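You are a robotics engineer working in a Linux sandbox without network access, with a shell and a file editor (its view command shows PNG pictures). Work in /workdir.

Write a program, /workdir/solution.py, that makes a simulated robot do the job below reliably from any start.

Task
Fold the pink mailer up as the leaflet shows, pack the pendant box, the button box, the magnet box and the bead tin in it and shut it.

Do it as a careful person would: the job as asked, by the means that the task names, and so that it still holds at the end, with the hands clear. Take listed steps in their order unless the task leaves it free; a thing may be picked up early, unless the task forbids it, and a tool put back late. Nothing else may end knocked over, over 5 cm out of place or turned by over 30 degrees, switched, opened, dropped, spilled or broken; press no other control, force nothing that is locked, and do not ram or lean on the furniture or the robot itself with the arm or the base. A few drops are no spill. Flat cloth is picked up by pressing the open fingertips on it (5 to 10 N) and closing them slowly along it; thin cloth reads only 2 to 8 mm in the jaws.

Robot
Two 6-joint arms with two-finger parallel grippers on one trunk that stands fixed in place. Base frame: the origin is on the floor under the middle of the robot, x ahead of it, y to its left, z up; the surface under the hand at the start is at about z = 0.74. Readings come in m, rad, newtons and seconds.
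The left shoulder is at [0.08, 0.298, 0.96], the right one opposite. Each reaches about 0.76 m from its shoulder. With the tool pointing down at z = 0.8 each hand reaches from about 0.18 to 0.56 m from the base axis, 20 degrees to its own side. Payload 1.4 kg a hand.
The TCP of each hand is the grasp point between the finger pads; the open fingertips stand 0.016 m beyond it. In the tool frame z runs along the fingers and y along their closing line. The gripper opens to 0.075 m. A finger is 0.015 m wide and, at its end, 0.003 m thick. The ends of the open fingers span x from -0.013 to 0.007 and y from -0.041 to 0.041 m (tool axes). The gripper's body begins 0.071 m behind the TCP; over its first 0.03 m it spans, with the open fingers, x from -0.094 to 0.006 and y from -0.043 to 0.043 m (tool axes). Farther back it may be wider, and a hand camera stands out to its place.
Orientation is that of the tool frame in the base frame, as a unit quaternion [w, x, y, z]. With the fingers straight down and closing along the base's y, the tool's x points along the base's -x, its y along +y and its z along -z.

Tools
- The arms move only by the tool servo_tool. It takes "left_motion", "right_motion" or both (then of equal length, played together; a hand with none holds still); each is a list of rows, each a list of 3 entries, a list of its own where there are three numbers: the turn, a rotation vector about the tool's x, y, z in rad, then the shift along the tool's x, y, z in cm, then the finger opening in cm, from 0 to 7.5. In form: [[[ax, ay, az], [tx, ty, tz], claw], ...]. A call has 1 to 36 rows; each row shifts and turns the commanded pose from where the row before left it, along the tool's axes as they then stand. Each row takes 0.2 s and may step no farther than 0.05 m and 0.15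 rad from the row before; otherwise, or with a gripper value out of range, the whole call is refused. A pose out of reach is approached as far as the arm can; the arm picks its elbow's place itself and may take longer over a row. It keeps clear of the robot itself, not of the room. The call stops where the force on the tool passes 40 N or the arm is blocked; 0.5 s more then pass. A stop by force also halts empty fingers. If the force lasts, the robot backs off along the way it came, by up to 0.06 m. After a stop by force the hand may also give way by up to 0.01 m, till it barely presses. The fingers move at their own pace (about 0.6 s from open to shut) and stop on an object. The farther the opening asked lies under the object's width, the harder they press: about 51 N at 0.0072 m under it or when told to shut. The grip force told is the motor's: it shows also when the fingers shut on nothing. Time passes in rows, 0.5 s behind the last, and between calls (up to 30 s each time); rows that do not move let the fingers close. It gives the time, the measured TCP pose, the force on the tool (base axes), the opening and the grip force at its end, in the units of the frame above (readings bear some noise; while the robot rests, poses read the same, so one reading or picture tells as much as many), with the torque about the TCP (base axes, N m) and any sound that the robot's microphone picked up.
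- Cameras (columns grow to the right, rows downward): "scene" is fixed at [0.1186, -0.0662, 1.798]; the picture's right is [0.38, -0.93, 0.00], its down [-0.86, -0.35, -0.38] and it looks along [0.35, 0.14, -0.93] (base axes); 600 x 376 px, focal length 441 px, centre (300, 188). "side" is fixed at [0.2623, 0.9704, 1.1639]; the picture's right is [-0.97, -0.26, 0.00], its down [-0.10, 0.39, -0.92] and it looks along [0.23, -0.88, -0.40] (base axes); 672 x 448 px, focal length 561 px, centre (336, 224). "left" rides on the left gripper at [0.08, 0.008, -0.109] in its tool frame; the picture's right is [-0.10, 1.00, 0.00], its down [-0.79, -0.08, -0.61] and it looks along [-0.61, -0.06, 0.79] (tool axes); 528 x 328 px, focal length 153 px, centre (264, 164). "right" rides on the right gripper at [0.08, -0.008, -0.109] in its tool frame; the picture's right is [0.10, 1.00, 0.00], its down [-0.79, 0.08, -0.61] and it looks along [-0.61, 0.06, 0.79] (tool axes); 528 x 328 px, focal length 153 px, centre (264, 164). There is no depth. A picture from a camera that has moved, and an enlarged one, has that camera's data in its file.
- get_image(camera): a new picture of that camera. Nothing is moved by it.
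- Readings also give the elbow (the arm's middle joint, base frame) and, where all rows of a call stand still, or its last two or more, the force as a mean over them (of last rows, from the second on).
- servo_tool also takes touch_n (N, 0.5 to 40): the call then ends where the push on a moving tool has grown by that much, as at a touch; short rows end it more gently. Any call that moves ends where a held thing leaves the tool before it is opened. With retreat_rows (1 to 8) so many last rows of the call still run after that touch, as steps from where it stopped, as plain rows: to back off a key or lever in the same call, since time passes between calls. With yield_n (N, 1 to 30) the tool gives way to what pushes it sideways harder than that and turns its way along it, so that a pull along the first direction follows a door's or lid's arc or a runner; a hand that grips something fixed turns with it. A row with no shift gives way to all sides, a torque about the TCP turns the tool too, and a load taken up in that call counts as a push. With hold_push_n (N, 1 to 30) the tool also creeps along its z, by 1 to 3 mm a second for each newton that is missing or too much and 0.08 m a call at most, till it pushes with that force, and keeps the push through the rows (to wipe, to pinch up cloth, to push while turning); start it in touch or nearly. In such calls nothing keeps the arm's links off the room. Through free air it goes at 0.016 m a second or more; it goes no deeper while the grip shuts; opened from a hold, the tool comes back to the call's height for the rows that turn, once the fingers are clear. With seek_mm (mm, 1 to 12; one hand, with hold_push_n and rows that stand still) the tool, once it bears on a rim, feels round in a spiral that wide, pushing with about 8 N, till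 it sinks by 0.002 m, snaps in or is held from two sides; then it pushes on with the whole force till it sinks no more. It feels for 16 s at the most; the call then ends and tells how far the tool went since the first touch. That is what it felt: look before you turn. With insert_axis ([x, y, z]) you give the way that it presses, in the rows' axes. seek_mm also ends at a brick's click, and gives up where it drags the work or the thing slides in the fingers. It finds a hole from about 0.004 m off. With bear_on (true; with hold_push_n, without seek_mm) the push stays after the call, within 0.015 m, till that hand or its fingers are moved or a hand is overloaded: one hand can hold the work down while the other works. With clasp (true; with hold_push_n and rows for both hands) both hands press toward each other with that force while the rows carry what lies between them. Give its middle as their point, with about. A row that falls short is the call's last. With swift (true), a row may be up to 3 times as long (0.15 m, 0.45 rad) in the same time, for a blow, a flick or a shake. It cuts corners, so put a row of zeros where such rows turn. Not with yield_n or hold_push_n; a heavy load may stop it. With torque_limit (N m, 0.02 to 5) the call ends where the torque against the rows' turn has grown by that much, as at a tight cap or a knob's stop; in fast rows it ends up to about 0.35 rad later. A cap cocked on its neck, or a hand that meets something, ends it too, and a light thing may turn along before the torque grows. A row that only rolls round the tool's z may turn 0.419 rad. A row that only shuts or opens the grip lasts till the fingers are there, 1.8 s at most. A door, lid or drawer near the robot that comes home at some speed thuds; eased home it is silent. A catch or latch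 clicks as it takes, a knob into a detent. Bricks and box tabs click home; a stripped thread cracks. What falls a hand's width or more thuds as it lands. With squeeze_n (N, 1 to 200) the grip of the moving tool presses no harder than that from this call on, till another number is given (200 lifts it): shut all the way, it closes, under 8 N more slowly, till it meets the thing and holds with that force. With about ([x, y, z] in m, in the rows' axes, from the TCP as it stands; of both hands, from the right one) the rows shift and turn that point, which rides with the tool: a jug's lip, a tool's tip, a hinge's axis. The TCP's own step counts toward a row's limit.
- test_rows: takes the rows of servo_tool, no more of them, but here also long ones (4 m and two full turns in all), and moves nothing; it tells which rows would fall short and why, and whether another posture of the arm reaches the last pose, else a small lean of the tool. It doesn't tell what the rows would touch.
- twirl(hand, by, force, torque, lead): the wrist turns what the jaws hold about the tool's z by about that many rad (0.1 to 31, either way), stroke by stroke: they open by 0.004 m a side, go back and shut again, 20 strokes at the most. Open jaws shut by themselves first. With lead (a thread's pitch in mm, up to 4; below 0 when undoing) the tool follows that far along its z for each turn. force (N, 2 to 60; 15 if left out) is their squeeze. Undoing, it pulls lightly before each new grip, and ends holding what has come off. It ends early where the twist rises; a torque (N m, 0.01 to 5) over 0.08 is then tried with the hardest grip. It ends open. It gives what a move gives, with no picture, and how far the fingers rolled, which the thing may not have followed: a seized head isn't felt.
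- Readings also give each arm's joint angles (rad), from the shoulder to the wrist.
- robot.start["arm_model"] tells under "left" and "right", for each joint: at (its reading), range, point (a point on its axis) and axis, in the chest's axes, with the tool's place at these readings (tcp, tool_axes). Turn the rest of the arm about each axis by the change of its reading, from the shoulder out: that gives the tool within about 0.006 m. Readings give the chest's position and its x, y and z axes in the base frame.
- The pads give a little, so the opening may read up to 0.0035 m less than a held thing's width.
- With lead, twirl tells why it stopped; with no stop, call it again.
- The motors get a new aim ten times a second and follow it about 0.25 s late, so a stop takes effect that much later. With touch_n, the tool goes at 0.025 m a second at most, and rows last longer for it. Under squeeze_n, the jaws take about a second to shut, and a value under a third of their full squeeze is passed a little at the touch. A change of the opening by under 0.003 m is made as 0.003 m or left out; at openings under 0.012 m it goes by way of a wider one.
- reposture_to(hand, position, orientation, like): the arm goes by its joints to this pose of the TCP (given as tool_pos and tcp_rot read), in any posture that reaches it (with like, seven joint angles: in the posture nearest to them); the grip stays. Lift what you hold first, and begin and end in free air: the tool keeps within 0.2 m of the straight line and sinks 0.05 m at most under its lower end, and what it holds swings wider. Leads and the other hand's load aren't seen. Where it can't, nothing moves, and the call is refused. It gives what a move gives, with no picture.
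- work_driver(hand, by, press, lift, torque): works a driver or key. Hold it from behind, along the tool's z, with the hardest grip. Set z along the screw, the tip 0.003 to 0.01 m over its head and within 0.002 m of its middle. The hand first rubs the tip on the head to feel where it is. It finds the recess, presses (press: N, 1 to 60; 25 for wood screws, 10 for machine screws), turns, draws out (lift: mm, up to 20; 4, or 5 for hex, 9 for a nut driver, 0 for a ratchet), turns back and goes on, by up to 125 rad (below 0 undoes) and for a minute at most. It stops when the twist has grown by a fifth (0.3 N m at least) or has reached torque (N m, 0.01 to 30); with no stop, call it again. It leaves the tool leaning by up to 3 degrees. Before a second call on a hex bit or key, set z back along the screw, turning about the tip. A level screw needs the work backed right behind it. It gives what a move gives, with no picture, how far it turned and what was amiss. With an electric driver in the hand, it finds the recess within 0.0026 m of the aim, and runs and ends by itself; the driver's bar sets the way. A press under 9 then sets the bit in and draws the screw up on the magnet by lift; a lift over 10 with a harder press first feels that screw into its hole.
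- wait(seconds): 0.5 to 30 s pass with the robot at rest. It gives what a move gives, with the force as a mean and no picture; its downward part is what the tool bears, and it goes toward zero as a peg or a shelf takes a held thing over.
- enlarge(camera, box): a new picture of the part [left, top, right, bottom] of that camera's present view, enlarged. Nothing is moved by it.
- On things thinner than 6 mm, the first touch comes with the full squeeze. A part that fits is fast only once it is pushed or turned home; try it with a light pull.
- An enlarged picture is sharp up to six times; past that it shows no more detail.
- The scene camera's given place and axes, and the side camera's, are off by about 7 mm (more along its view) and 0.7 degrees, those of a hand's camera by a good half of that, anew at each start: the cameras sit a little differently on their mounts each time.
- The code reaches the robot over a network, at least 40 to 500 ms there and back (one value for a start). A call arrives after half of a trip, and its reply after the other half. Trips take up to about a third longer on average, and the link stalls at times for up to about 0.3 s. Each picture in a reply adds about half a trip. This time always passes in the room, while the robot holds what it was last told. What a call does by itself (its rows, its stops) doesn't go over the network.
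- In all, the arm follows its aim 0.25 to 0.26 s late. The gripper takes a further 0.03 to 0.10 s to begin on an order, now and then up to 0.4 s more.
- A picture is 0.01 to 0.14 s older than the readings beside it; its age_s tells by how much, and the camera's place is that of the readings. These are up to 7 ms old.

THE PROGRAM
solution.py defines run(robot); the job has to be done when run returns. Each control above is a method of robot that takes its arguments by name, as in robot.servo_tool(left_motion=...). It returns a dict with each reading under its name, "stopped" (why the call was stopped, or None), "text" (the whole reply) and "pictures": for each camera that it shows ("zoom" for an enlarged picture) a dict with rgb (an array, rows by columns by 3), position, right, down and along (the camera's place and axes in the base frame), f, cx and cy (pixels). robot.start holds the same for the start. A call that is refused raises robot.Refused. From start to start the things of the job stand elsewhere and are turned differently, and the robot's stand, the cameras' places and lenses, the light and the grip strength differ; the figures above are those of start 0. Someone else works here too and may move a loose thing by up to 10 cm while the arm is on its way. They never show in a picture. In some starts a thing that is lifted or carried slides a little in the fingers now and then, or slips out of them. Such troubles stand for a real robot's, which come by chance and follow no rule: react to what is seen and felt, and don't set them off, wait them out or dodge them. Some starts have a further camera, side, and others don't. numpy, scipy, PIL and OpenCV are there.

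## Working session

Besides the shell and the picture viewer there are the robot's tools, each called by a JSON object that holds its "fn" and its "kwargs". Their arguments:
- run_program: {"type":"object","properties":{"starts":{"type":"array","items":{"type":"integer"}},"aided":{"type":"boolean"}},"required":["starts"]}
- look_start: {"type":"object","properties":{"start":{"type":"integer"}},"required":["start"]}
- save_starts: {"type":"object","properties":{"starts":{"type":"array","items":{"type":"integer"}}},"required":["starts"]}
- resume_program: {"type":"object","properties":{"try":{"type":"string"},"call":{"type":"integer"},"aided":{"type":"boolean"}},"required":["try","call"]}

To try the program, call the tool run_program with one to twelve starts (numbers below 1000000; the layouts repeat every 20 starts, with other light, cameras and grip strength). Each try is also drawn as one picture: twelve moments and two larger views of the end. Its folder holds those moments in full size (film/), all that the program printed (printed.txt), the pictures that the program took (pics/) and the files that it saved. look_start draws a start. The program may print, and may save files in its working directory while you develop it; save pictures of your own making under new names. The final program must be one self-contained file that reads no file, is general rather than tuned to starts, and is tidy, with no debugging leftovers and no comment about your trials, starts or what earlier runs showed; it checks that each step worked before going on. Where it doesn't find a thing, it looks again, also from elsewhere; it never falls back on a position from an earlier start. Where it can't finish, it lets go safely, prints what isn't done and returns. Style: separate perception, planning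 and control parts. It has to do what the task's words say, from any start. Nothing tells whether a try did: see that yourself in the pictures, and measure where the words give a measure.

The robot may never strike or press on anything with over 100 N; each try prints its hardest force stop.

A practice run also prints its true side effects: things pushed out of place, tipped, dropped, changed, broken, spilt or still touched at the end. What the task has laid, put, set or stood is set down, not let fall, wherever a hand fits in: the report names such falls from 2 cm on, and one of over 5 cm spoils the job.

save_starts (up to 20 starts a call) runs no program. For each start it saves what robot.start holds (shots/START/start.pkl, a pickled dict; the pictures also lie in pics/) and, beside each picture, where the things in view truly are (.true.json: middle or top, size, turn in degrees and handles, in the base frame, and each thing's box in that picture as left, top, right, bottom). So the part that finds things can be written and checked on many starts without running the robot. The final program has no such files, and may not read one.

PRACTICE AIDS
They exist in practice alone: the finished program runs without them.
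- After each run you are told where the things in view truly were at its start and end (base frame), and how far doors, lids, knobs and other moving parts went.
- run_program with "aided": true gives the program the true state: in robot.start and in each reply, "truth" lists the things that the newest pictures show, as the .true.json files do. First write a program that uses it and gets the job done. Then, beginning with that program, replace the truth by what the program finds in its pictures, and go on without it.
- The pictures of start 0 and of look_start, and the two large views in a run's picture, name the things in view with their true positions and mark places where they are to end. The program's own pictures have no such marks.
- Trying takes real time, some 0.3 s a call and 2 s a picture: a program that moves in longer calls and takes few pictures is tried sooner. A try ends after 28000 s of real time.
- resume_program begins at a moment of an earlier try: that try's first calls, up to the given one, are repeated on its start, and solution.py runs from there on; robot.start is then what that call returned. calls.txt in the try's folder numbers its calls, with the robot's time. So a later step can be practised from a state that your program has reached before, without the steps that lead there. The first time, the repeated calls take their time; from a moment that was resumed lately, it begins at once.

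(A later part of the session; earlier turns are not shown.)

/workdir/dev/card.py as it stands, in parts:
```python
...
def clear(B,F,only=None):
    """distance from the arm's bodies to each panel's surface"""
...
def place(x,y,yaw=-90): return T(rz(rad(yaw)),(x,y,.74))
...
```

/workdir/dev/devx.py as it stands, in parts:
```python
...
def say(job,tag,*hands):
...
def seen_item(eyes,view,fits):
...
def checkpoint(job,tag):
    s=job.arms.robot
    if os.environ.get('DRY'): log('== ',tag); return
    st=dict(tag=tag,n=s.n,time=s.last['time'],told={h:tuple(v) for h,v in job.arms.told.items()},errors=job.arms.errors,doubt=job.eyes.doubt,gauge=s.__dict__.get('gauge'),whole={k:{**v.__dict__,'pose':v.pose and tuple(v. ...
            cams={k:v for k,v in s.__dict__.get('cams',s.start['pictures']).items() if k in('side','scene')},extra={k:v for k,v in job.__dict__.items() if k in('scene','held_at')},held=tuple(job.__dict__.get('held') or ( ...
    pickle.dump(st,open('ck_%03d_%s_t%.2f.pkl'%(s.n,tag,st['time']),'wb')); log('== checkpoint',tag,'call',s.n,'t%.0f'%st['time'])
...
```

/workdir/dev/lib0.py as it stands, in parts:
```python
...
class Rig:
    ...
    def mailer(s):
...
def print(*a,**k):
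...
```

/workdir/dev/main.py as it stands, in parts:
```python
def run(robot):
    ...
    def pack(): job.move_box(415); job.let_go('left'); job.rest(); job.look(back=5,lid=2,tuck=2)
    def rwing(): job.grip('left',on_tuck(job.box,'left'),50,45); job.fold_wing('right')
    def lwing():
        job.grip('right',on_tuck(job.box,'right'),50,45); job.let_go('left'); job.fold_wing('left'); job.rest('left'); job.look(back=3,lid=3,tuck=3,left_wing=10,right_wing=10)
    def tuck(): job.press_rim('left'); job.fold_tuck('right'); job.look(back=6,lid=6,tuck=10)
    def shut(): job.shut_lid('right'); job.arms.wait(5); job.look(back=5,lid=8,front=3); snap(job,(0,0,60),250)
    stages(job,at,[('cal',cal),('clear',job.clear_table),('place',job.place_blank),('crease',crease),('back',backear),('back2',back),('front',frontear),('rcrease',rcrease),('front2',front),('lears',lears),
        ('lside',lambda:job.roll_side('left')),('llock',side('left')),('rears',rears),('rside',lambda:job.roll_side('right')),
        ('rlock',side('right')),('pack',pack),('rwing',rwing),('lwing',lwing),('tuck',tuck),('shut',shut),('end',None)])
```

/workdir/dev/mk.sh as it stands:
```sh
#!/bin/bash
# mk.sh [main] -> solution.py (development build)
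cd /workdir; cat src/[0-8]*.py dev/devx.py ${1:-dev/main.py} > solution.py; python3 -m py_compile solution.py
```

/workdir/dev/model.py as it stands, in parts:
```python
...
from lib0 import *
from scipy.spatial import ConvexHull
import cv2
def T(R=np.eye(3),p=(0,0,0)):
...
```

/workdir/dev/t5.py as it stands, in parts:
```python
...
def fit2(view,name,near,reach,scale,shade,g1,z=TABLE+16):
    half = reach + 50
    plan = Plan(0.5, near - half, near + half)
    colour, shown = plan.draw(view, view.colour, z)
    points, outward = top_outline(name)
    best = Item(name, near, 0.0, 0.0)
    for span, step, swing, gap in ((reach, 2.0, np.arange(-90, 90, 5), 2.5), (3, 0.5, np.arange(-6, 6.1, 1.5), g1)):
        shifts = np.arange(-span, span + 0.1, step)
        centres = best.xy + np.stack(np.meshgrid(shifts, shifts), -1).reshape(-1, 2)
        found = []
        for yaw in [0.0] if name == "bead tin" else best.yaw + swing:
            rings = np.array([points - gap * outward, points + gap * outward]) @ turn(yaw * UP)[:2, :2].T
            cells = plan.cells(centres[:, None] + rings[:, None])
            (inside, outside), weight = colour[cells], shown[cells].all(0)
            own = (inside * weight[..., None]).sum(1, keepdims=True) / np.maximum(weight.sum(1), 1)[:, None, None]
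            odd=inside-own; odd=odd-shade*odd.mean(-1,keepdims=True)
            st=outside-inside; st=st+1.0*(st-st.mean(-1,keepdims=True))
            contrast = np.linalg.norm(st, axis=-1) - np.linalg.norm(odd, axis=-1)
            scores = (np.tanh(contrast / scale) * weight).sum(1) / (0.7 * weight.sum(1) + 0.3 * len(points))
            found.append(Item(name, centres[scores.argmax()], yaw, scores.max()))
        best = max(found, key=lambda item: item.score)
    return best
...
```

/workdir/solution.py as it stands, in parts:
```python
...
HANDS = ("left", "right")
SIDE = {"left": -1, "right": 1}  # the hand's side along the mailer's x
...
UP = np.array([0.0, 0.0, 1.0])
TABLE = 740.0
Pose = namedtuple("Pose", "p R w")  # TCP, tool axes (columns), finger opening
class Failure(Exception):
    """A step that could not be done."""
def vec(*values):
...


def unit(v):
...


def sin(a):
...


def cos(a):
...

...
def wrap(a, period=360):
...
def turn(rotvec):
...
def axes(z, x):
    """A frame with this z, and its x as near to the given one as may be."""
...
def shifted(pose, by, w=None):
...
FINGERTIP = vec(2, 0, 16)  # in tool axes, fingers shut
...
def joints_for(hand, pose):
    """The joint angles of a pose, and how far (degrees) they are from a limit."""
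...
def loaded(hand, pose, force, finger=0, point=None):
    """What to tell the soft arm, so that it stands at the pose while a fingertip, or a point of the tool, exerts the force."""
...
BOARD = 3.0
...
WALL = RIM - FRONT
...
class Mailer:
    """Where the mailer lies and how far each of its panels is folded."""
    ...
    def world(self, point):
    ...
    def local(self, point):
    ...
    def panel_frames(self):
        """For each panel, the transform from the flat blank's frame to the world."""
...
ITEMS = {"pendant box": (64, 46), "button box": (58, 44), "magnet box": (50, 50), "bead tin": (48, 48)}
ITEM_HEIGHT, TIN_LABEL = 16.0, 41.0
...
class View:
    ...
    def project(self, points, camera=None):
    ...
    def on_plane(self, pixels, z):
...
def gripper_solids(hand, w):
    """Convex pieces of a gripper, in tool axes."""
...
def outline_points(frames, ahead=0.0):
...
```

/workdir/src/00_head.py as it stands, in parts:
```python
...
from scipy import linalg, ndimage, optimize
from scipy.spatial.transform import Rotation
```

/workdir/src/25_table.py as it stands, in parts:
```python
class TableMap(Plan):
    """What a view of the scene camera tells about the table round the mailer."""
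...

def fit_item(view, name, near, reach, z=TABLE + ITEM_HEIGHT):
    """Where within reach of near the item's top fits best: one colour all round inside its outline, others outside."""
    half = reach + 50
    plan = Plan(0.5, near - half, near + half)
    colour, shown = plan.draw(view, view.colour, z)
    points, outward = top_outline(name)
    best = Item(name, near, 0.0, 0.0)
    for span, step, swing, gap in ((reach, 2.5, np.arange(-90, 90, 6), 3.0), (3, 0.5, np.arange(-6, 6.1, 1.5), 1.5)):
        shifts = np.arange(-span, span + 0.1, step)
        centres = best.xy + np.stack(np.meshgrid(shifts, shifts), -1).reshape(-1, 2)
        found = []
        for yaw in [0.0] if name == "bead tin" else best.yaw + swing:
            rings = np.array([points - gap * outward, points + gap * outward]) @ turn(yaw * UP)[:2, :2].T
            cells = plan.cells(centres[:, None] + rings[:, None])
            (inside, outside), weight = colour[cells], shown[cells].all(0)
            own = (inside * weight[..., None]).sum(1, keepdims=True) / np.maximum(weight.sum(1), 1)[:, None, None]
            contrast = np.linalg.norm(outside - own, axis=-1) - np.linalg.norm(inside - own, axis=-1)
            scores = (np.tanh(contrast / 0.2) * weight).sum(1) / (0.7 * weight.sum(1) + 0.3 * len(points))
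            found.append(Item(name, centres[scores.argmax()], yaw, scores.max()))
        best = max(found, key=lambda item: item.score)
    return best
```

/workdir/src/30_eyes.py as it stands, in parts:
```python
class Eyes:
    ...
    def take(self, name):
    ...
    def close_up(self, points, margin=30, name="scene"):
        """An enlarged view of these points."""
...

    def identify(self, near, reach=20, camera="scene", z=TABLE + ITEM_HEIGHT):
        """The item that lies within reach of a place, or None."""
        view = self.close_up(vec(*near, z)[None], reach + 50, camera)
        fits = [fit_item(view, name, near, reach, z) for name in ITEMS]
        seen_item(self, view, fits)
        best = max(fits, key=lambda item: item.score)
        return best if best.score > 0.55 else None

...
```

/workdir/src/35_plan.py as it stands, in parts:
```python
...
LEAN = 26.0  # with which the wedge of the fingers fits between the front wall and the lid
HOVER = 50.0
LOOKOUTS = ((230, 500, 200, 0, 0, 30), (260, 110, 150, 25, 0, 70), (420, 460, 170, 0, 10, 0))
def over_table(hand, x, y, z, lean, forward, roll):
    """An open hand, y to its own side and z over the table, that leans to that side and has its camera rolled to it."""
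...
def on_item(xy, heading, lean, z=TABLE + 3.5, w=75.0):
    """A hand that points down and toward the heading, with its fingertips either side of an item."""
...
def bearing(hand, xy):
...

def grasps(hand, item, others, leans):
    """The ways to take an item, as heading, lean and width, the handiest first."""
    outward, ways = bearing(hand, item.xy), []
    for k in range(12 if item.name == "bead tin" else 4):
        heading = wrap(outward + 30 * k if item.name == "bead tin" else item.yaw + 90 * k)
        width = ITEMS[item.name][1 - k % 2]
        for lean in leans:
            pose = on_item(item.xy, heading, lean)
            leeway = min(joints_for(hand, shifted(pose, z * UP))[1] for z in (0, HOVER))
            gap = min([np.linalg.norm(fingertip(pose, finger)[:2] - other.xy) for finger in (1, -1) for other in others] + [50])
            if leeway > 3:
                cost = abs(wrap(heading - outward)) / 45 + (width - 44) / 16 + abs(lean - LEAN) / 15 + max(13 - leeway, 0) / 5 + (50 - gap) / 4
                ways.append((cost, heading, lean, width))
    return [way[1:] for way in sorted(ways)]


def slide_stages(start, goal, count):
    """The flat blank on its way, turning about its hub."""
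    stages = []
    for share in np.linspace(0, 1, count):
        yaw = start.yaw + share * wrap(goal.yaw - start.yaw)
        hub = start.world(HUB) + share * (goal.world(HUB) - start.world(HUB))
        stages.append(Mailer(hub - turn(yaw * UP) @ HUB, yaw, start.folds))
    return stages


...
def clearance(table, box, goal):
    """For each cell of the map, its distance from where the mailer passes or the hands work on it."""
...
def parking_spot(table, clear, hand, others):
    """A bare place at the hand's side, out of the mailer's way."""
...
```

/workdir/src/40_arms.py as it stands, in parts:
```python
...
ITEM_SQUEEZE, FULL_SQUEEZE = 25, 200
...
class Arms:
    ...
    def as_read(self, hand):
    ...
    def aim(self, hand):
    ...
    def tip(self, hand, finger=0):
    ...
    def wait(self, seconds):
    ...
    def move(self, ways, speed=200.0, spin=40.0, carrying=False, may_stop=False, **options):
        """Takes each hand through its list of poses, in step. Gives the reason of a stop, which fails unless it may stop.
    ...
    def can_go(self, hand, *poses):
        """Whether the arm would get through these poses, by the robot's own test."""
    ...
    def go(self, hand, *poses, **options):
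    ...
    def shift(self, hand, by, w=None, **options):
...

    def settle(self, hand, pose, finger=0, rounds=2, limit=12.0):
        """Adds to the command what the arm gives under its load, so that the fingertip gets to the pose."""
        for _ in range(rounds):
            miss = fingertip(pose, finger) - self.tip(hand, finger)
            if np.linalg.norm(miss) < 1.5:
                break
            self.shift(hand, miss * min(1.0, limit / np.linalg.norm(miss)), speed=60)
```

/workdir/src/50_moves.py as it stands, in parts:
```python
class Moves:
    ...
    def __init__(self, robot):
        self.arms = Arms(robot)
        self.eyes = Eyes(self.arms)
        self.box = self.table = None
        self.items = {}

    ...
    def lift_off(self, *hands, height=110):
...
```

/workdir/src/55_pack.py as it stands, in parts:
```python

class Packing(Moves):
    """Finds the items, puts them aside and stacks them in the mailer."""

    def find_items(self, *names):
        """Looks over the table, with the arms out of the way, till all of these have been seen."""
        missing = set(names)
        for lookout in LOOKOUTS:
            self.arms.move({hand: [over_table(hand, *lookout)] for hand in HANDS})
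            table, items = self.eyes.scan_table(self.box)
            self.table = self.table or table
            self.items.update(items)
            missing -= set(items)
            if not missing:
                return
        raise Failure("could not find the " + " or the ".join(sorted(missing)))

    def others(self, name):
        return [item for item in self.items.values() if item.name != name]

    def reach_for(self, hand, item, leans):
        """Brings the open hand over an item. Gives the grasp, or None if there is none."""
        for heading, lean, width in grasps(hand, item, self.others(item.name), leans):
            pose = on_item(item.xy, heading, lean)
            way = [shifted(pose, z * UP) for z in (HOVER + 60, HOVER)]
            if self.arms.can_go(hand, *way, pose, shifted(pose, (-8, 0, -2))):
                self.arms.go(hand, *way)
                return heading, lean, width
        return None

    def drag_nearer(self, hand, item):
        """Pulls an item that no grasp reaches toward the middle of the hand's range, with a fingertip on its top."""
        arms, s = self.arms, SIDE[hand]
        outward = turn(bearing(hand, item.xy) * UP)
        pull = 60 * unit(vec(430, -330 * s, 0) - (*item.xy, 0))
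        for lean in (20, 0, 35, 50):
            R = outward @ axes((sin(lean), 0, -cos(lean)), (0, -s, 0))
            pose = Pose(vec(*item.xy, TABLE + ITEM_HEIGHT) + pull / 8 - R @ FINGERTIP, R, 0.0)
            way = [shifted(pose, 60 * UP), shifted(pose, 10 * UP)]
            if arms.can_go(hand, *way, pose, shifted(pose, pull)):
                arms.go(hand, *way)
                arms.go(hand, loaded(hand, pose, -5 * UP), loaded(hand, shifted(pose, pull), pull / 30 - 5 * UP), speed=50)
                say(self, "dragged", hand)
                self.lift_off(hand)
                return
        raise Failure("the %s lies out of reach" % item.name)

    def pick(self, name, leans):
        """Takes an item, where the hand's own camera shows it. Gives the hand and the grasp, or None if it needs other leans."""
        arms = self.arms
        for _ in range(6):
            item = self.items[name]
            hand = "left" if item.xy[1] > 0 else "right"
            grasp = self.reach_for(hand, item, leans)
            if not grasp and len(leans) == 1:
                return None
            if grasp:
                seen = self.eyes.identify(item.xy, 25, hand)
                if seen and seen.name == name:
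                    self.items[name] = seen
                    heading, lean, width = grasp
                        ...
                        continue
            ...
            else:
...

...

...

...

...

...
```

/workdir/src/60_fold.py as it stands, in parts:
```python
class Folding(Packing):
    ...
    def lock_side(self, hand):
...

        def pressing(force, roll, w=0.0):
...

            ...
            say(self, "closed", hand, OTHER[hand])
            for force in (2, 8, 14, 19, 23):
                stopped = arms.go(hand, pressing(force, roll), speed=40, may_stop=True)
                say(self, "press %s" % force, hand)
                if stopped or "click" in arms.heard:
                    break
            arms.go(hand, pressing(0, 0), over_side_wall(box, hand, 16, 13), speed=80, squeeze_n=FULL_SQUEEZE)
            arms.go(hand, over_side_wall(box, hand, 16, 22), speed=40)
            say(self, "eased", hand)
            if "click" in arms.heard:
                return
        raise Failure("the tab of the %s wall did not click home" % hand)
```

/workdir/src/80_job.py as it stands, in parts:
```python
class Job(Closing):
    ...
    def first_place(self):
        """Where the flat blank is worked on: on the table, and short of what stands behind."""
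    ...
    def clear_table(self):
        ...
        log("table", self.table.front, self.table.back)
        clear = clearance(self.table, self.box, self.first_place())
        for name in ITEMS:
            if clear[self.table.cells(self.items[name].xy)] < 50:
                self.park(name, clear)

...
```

```bash
cd /workdir; python3 - <<'E'
import re
def sub(p,a,b):
    s=open(p).read(); assert s.count(a)==1,(p,a,s.count(a)); open(p,'w').write(s.replace(a,b))
sub('src/00_head.py','from scipy.spatial.transform','from scipy.spatial import ConvexHull\nfrom scipy.spatial.transform')
sub('src/25_table.py','''one colour all round inside its outline, others outside."""''','''a step all round its outline, and one hue inside."""''')
sub('src/25_table.py','(reach, 2.5, np.arange(-90, 90, 6), 3.0)','(reach, 2.0, np.arange(-90, 90, 5), 2.5)')
sub('src/25_table.py','''            contrast = np.linalg.norm(outside - own, axis=-1) - np.linalg.norm(inside - own, axis=-1)
''','''            contrast = 2 * colour_gap(inside, outside) - colour_gap(inside, own)
''')
sub('src/25_table.py','''def fit_item(''','''def colour_gap(a, b):
    """How far two colours differ, with a change of brightness at half weight."""
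    return np.linalg.norm(a - b - (a - b).mean(-1, keepdims=True) / 2, axis=-1)


def fit_item(''')
s=open('src/30_eyes.py').read(); i=s.index('    def identify(')
s=s[:i]+'''    def identify(self, names, near, reach=20, camera="scene", z=TABLE + ITEM_HEIGHT):
        """Which of these items lies within reach of a place, or None."""
        view = self.close_up(vec(*near, z)[None], reach + 50, camera)
        fits = [fit_item(view, name, near, reach, z) for name in names]
        seen_item(self, view, fits)
        best = max(fits, key=lambda item: item.score)
        return best if best.score > (0.8 if camera == "scene" else 0.65) else None

    def scan_table(self, box, wanted):
        """A map of the table, and the items found on it. wanted: their names, each with the place to look at first."""
        view = self.take("scene")
        table, items = TableMap(view, box), {}
        for spot in sorted(table.spots, key=lambda spot: min(np.linalg.norm(spot - place) for place in wanted.values())):
            near = view.on_plane(view.project(vec(*spot, TABLE)), TABLE + ITEM_HEIGHT)[:2]
            item = table.front < near[0] < 830 and self.identify(ITEMS, near, 16)
            if item and (item.name not in items or item.score > items[item.name].score):
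                items[item.name] = item
            if all(name in items and items[name].score > 0.95 for name in wanted):
                break
        return table, items
'''
open('src/30_eyes.py','w').write(s)

sub('src/35_plan.py','''def grasps(hand, item, others, leans):''','''def touches(box, hand, pose, margin=8.0):
    """Whether a hand that comes down to this pose would meet the mailer's raised panels."""
    edges = outline_points(box.panel_frames())
    edges = edges[edges[:, 2] > TABLE + 10]
    points = (np.concatenate([edges - z * UP for z in range(0, 100, 20)]) - pose.p) @ pose.R
    hulls = [ConvexHull(piece).equations for piece in gripper_solids(hand, pose.w)]
    return any(((points @ hull[:, :3].T + hull[:, 3]).max(1) < margin).any() for hull in hulls)


def grasps(hand, item, others, leans):''')
sub('src/35_plan.py','''def slide_stages(''','''def into_box(box, hand, level, depth):
    """The way of a hand from beside the mailer to just over the stack. Its fingertips are depth above the item's underside."""
    s, y, top = SIDE[hand], 2.0 * min(level, 2) - 2, BOARD + level * ITEM_HEIGHT
    places = ((s * 175, -25, 28), (s * 150, -25, WALL + 26), (0, -20, WALL + 26), (0, y, WALL + 20), (0, y, max(top + 8, 35)))
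    return [on_item(box.world(place)[:2], box.yaw + 90, LEAN, TABLE + place[2] + depth, 0) for place in places]


def slide_stages(''')

open('src/55_pack.py','w').write('''

class Packing(Moves):
    """Finds the items, puts them aside and stacks them in the mailer."""

    def look_for(self, *names):
        """Looks over the table, with the arms out of the way, till all of these have been seen. Gives those that weren't."""
        missing = {name: self.items[name].xy if name in self.items else self.box.origin[:2] for name in names}
        for lookout in LOOKOUTS:
            self.arms.move({hand: [over_table(hand, *lookout)] for hand in HANDS})
            table, items = self.eyes.scan_table(self.box, missing)
            self.table = self.table or table
            self.items.update(items)
            missing = {name: place for name, place in missing.items() if name not in items}
            if not missing:
                break
        return list(missing)

    def find_items(self, *names):
        missing = self.look_for(*names)
        if missing and self.look_for(*missing):
            raise Failure("could not find the " + " or the ".join(missing))

    def others(self, name):
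        return [item for item in self.items.values() if item.name != name]

    def reach_for(self, hand, item, leans):
        """Brings the open hand over an item. Gives the grasp, or None if there is none."""
        for heading, lean, width in grasps(hand, item, self.others(item.name), leans):
            pose = on_item(item.xy, heading, lean)
            way = [shifted(pose, z * UP) for z in (HOVER + 60, HOVER)]
            if not touches(self.box, hand, pose) and self.arms.can_go(hand, *way, pose, shifted(pose, (-24, 0, -2))):
                self.arms.go(hand, *way)
                return heading, lean, width
        return None

    def drag_nearer(self, hand, item):
        """Pulls an item that no grasp reaches toward the middle of the hand's range, with a fingertip on its top."""
        arms, s = self.arms, SIDE[hand]
        outward = turn(bearing(hand, item.xy) * UP)
        pull = 60 * unit(vec(430, -330 * s, 0) - (*item.xy, 0))
        for lean in (20, 0, 35, 50):
            R = outward @ axes((sin(lean), 0, -cos(lean)), (0, -s, 0))
            pose = Pose(vec(*item.xy, TABLE + ITEM_HEIGHT) + pull / 8 - R @ FINGERTIP, R, 0.0)
            way = [shifted(pose, 90 * UP), shifted(pose, 10 * UP)]
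            if not touches(self.box, hand, pose, 3) and arms.can_go(hand, *way, pose, shifted(pose, pull)):
                arms.go(hand, *way)
                arms.go(hand, loaded(hand, pose, -5 * UP), loaded(hand, shifted(pose, pull), pull / 30 - 5 * UP), speed=50, may_stop=True)
                say(self, "dragged", hand)
                self.lift_off(hand)
                return
        raise Failure("the %s lies out of reach" % item.name)

    def pick(self, name, leans):
        """Takes an item, where the hand's own camera shows it. Gives the hand and the grasp, or None if it needs other leans."""
        arms = self.arms
        for _ in range(8):
            item = self.items[name]
            hand = "left" if item.xy[1] > 0 else "right"
            grasp = self.reach_for(hand, item, leans)
            if not grasp and len(leans) == 1:
                return None
            if grasp:
                seen = self.eyes.identify([name], item.xy, 24, hand)
                if seen:
                    self.items[name] = seen
                    heading, lean, width = grasp
                    swing = 0 if name == "bead tin" else wrap(seen.yaw - item.yaw, 90 if name == "magnet box" else 180)
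                    if abs(swing) > 12 or np.linalg.norm(seen.xy - item.xy) > 14:
                        continue
                    if self.close_on(hand, on_item(seen.xy, heading + swing, lean), width):
                        return hand, heading + swing, lean, width
                arms.shift(hand, 80 * UP)
            else:
                self.drag_nearer(hand, item)
            self.find_items(name)
        raise Failure("could not take hold of the " + name)

    def close_on(self, hand, pose, width):
        arms = self.arms
        if not arms.go(hand, shifted(pose, 22 * UP), may_stop=True):
            arms.settle(hand, shifted(pose, 22 * UP))
            arms.shift(hand, -22 * UP, touch_n=10, may_stop=True)
        say(self, "down", hand)
        if arms.tip(hand)[2] < TABLE + 10:
            arms.shift(hand, 0 * UP, w=0, squeeze_n=ITEM_SQUEEZE, may_stop=True)
            say(self, "closed on %d" % width, hand)
            if self.holds(hand, width):
                return True
        arms.shift(hand, 0 * UP, w=75, may_stop=True)
        arms.shift(hand, HOVER * UP)
        return False

    def holds(self, hand, width):
        return -5 < self.arms.as_read(hand).w - width < 3

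    def bring(self, hand, width, *poses, **options):
        """Carries the item through these poses. Tells whether it is still in the fingers."""
        stopped = self.arms.go(hand, *poses, carrying=True, may_stop=True, **options)
        say(self, "brought", hand)
        return self.holds(hand, width) and "left the tool" not in (stopped or "")

    def set_down(self, hand, width, z):
        """Lowers the held item till it bears, the fingertips no lower than z, and lets go."""
        arms = self.arms
        done = self.bring(hand, width, shifted(arms.aim(hand), (z - arms.tip(hand)[2]) * UP), speed=20, touch_n=5)
        arms.go(hand, arms.pose(hand)._replace(w=min(width + 12, 75)))
        return done

    def park(self, name):
        """Sets an item down at the side, where it is out of the way and easy to take."""
        arms = self.arms
        for _ in range(4):
            hand, heading, lean, width = self.pick(name, (LEAN, 32, 38, 13, 0, -7))
            item, z = self.items[name], arms.tip(hand)[2]
            spot = parking_spot(self.table, self.clear, hand, self.others(name))
            swing = wrap(bearing(hand, spot) - bearing(hand, item.xy))
            for swing in (swing, 0, -heading):
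                way = [on_item(xy, heading + a, lean, z + up, 0) for xy, a, up in ((item.xy, 0, 28), (spot, swing, 28), (spot, swing, 8))]
                if arms.can_go(hand, *way):
                    break
            done = self.bring(hand, width, *way, speed=150) and self.set_down(hand, width, z - 3)
            arms.shift(hand, 100 * UP)
            if done:
                self.items[name] = item._replace(xy=spot, yaw=item.yaw + swing)
                return
            self.find_items(name)
        raise Failure("could not put the %s aside" % name)

    def stow(self, name, level):
        """Takes an item to the stack in the middle of the mailer."""
        arms, box = self.arms, self.box
        grasp = self.pick(name, (LEAN,))
        if not grasp:
            self.park(name)
            return
        hand, _, _, width = grasp
        depth = arms.tip(hand)[2] - TABLE
        way = into_box(box, hand, level, depth)
        if self.bring(hand, width, shifted(arms.aim(hand), 28 * UP), *way[:-1], speed=150):
            arms.settle(hand, way[-2], carrying=True, may_stop=True)
            if self.holds(hand, width) and self.bring(hand, width, shifted(arms.aim(hand), way[-1].p - way[-2].p), speed=80):
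                self.set_down(hand, width, TABLE + BOARD + depth - 3)
        say(self, "stowed", hand)
        arms.shift(hand, max(TABLE + WALL + 30 - arms.tip(hand)[2], 0) * UP, speed=120)
        if abs(box.local(arms.tip(hand))[0]) < 175:
            arms.go(hand, *[shifted(pose, 10 * UP, arms.aim(hand).w) for pose in way[2:0:-1]])

    def pack(self):
        """Stacks the items in the mailer. One that shows neither there nor on the table is noted."""
        level = 0
        for name in ITEMS:
            self.find_items(name)
            for _ in range(6):
                self.stow(name, level)
                self.arms.move({hand: [over_table(hand, *LOOKOUTS[0])] for hand in HANDS})
                if self.eyes.identify([name], self.box.origin[:2], 24, z=TABLE + BOARD + (level + 1) * ITEM_HEIGHT):
                    level += 1
                    break
                if self.look_for(name):
                    self.doubts.append("the %s is neither on the table nor to be seen in the mailer" % name)
                    break
            else:
                raise Failure("could not pack the " + name)
            del self.items[name]
''')
sub('src/40_arms.py','def settle(self, hand, pose, finger=0, rounds=2, limit=12.0):','def settle(self, hand, pose, finger=0, rounds=2, limit=12.0, **options):')
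sub('src/40_arms.py','np.linalg.norm(miss)), speed=60)','np.linalg.norm(miss)), speed=60, **options)')
sub('src/50_moves.py','''        self.box = self.table = None
        self.items = {}''','''        self.box = self.table = self.clear = None
        self.items, self.doubts = {}, []''')
sub('src/80_job.py','''        clear = clearance(self.table, self.box, self.first_place())''','''        self.clear = clearance(self.table, self.box, self.first_place())''')
sub('src/80_job.py','''if clear[''','''if self.clear[''')
sub('src/80_job.py','''self.park(name, clear)''','''self.park(name)''')
sub('dev/devx.py',"if k in('scene','held_at')}","if k in('clear','held_at','doubts')}")
sub('dev/main.py',"('pack',pack),","('move',pack),('pack',job.pack),")
sub('src/60_fold.py','''            for force in (2, 8, 14, 19, 23):
                stopped = arms.go(hand, pressing(force, roll), speed=40, may_stop=True)
                say(self, "press %s" % force, hand)
                if stopped or "click" in arms.heard:
                    break
''','''            for force in (2, 8, 14, 19, 23):
                stopped = arms.go(hand, pressing(force, roll), speed=40, may_stop=True)
                say(self, "press %s" % force, hand)
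                if stopped or "click" in arms.heard:
                    break
            if "click" in arms.heard:
                arms.go(hand, pressing(force, 0, 12), pressing(22, 0, 12), speed=40, may_stop=True)
                arms.wait(3)
                say(self, "pressed home", hand)
''')
E
echo end > dev/stop; dev/mk.sh; python3 - <<'E'
exec(open('/workdir/solution.py').read())
b=Mailer((415,0,740),-90,{'front':88,'back':88,**{h+' '+n:90 for h in HANDS for n in('outer','top','inner','front ear','back ear')}})
for h in HANDS:
  for lv in (0,3):
    W=into_box(b,h,lv,3.5); print(h,lv,[(int(joints_for(h,p)[1]),touches(b,h,p._replace(w=58),3)) for p in W])
for m in (2,4,6,8,10,12): print(m,touches(b,'left',on_item((413,0),0,26,746.5,58),m))
E
```

```text
left 0 [(45, False), (55, False), (49, False), (50, False), (59, False)]
left 3 [(45, False), (55, False), (49, False), (49, False), (55, True)]
right 0 [(45, False), (55, False), (49, False), (50, False), (59, False)]
right 3 [(45, False), (55, False), (49, False), (49, False), (55, True)]
2 False
4 True
6 True
8 True
10 True
12 True
```

```bash
cd /workdir; python3 - <<'E'
def sub(p,a,b):
    s=open(p).read(); assert s.count(a)==1,(p,a,s.count(a)); open(p,'w').write(s.replace(a,b))
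sub('src/35_plan.py','''    s, y, top = SIDE[hand], 2.0 * min(level, 2) - 2, BOARD + level * ITEM_HEIGHT
    places = ((s * 175, -25, 28), (s * 150, -25, WALL + 26), (0, -20, WALL + 26), (0, y, WALL + 20), (0, y, max(top + 8, 35)))''','''    s, top = SIDE[hand], BOARD + level * ITEM_HEIGHT
    places = ((s * 175, -25, 28), (s * 150, -25, WALL + 26), (0, -20, WALL + 26), (0, 0, WALL + 20), (0, 0, max(top + 10, 30)))''')
E
dev/mk.sh
```

```text
(no output)
```

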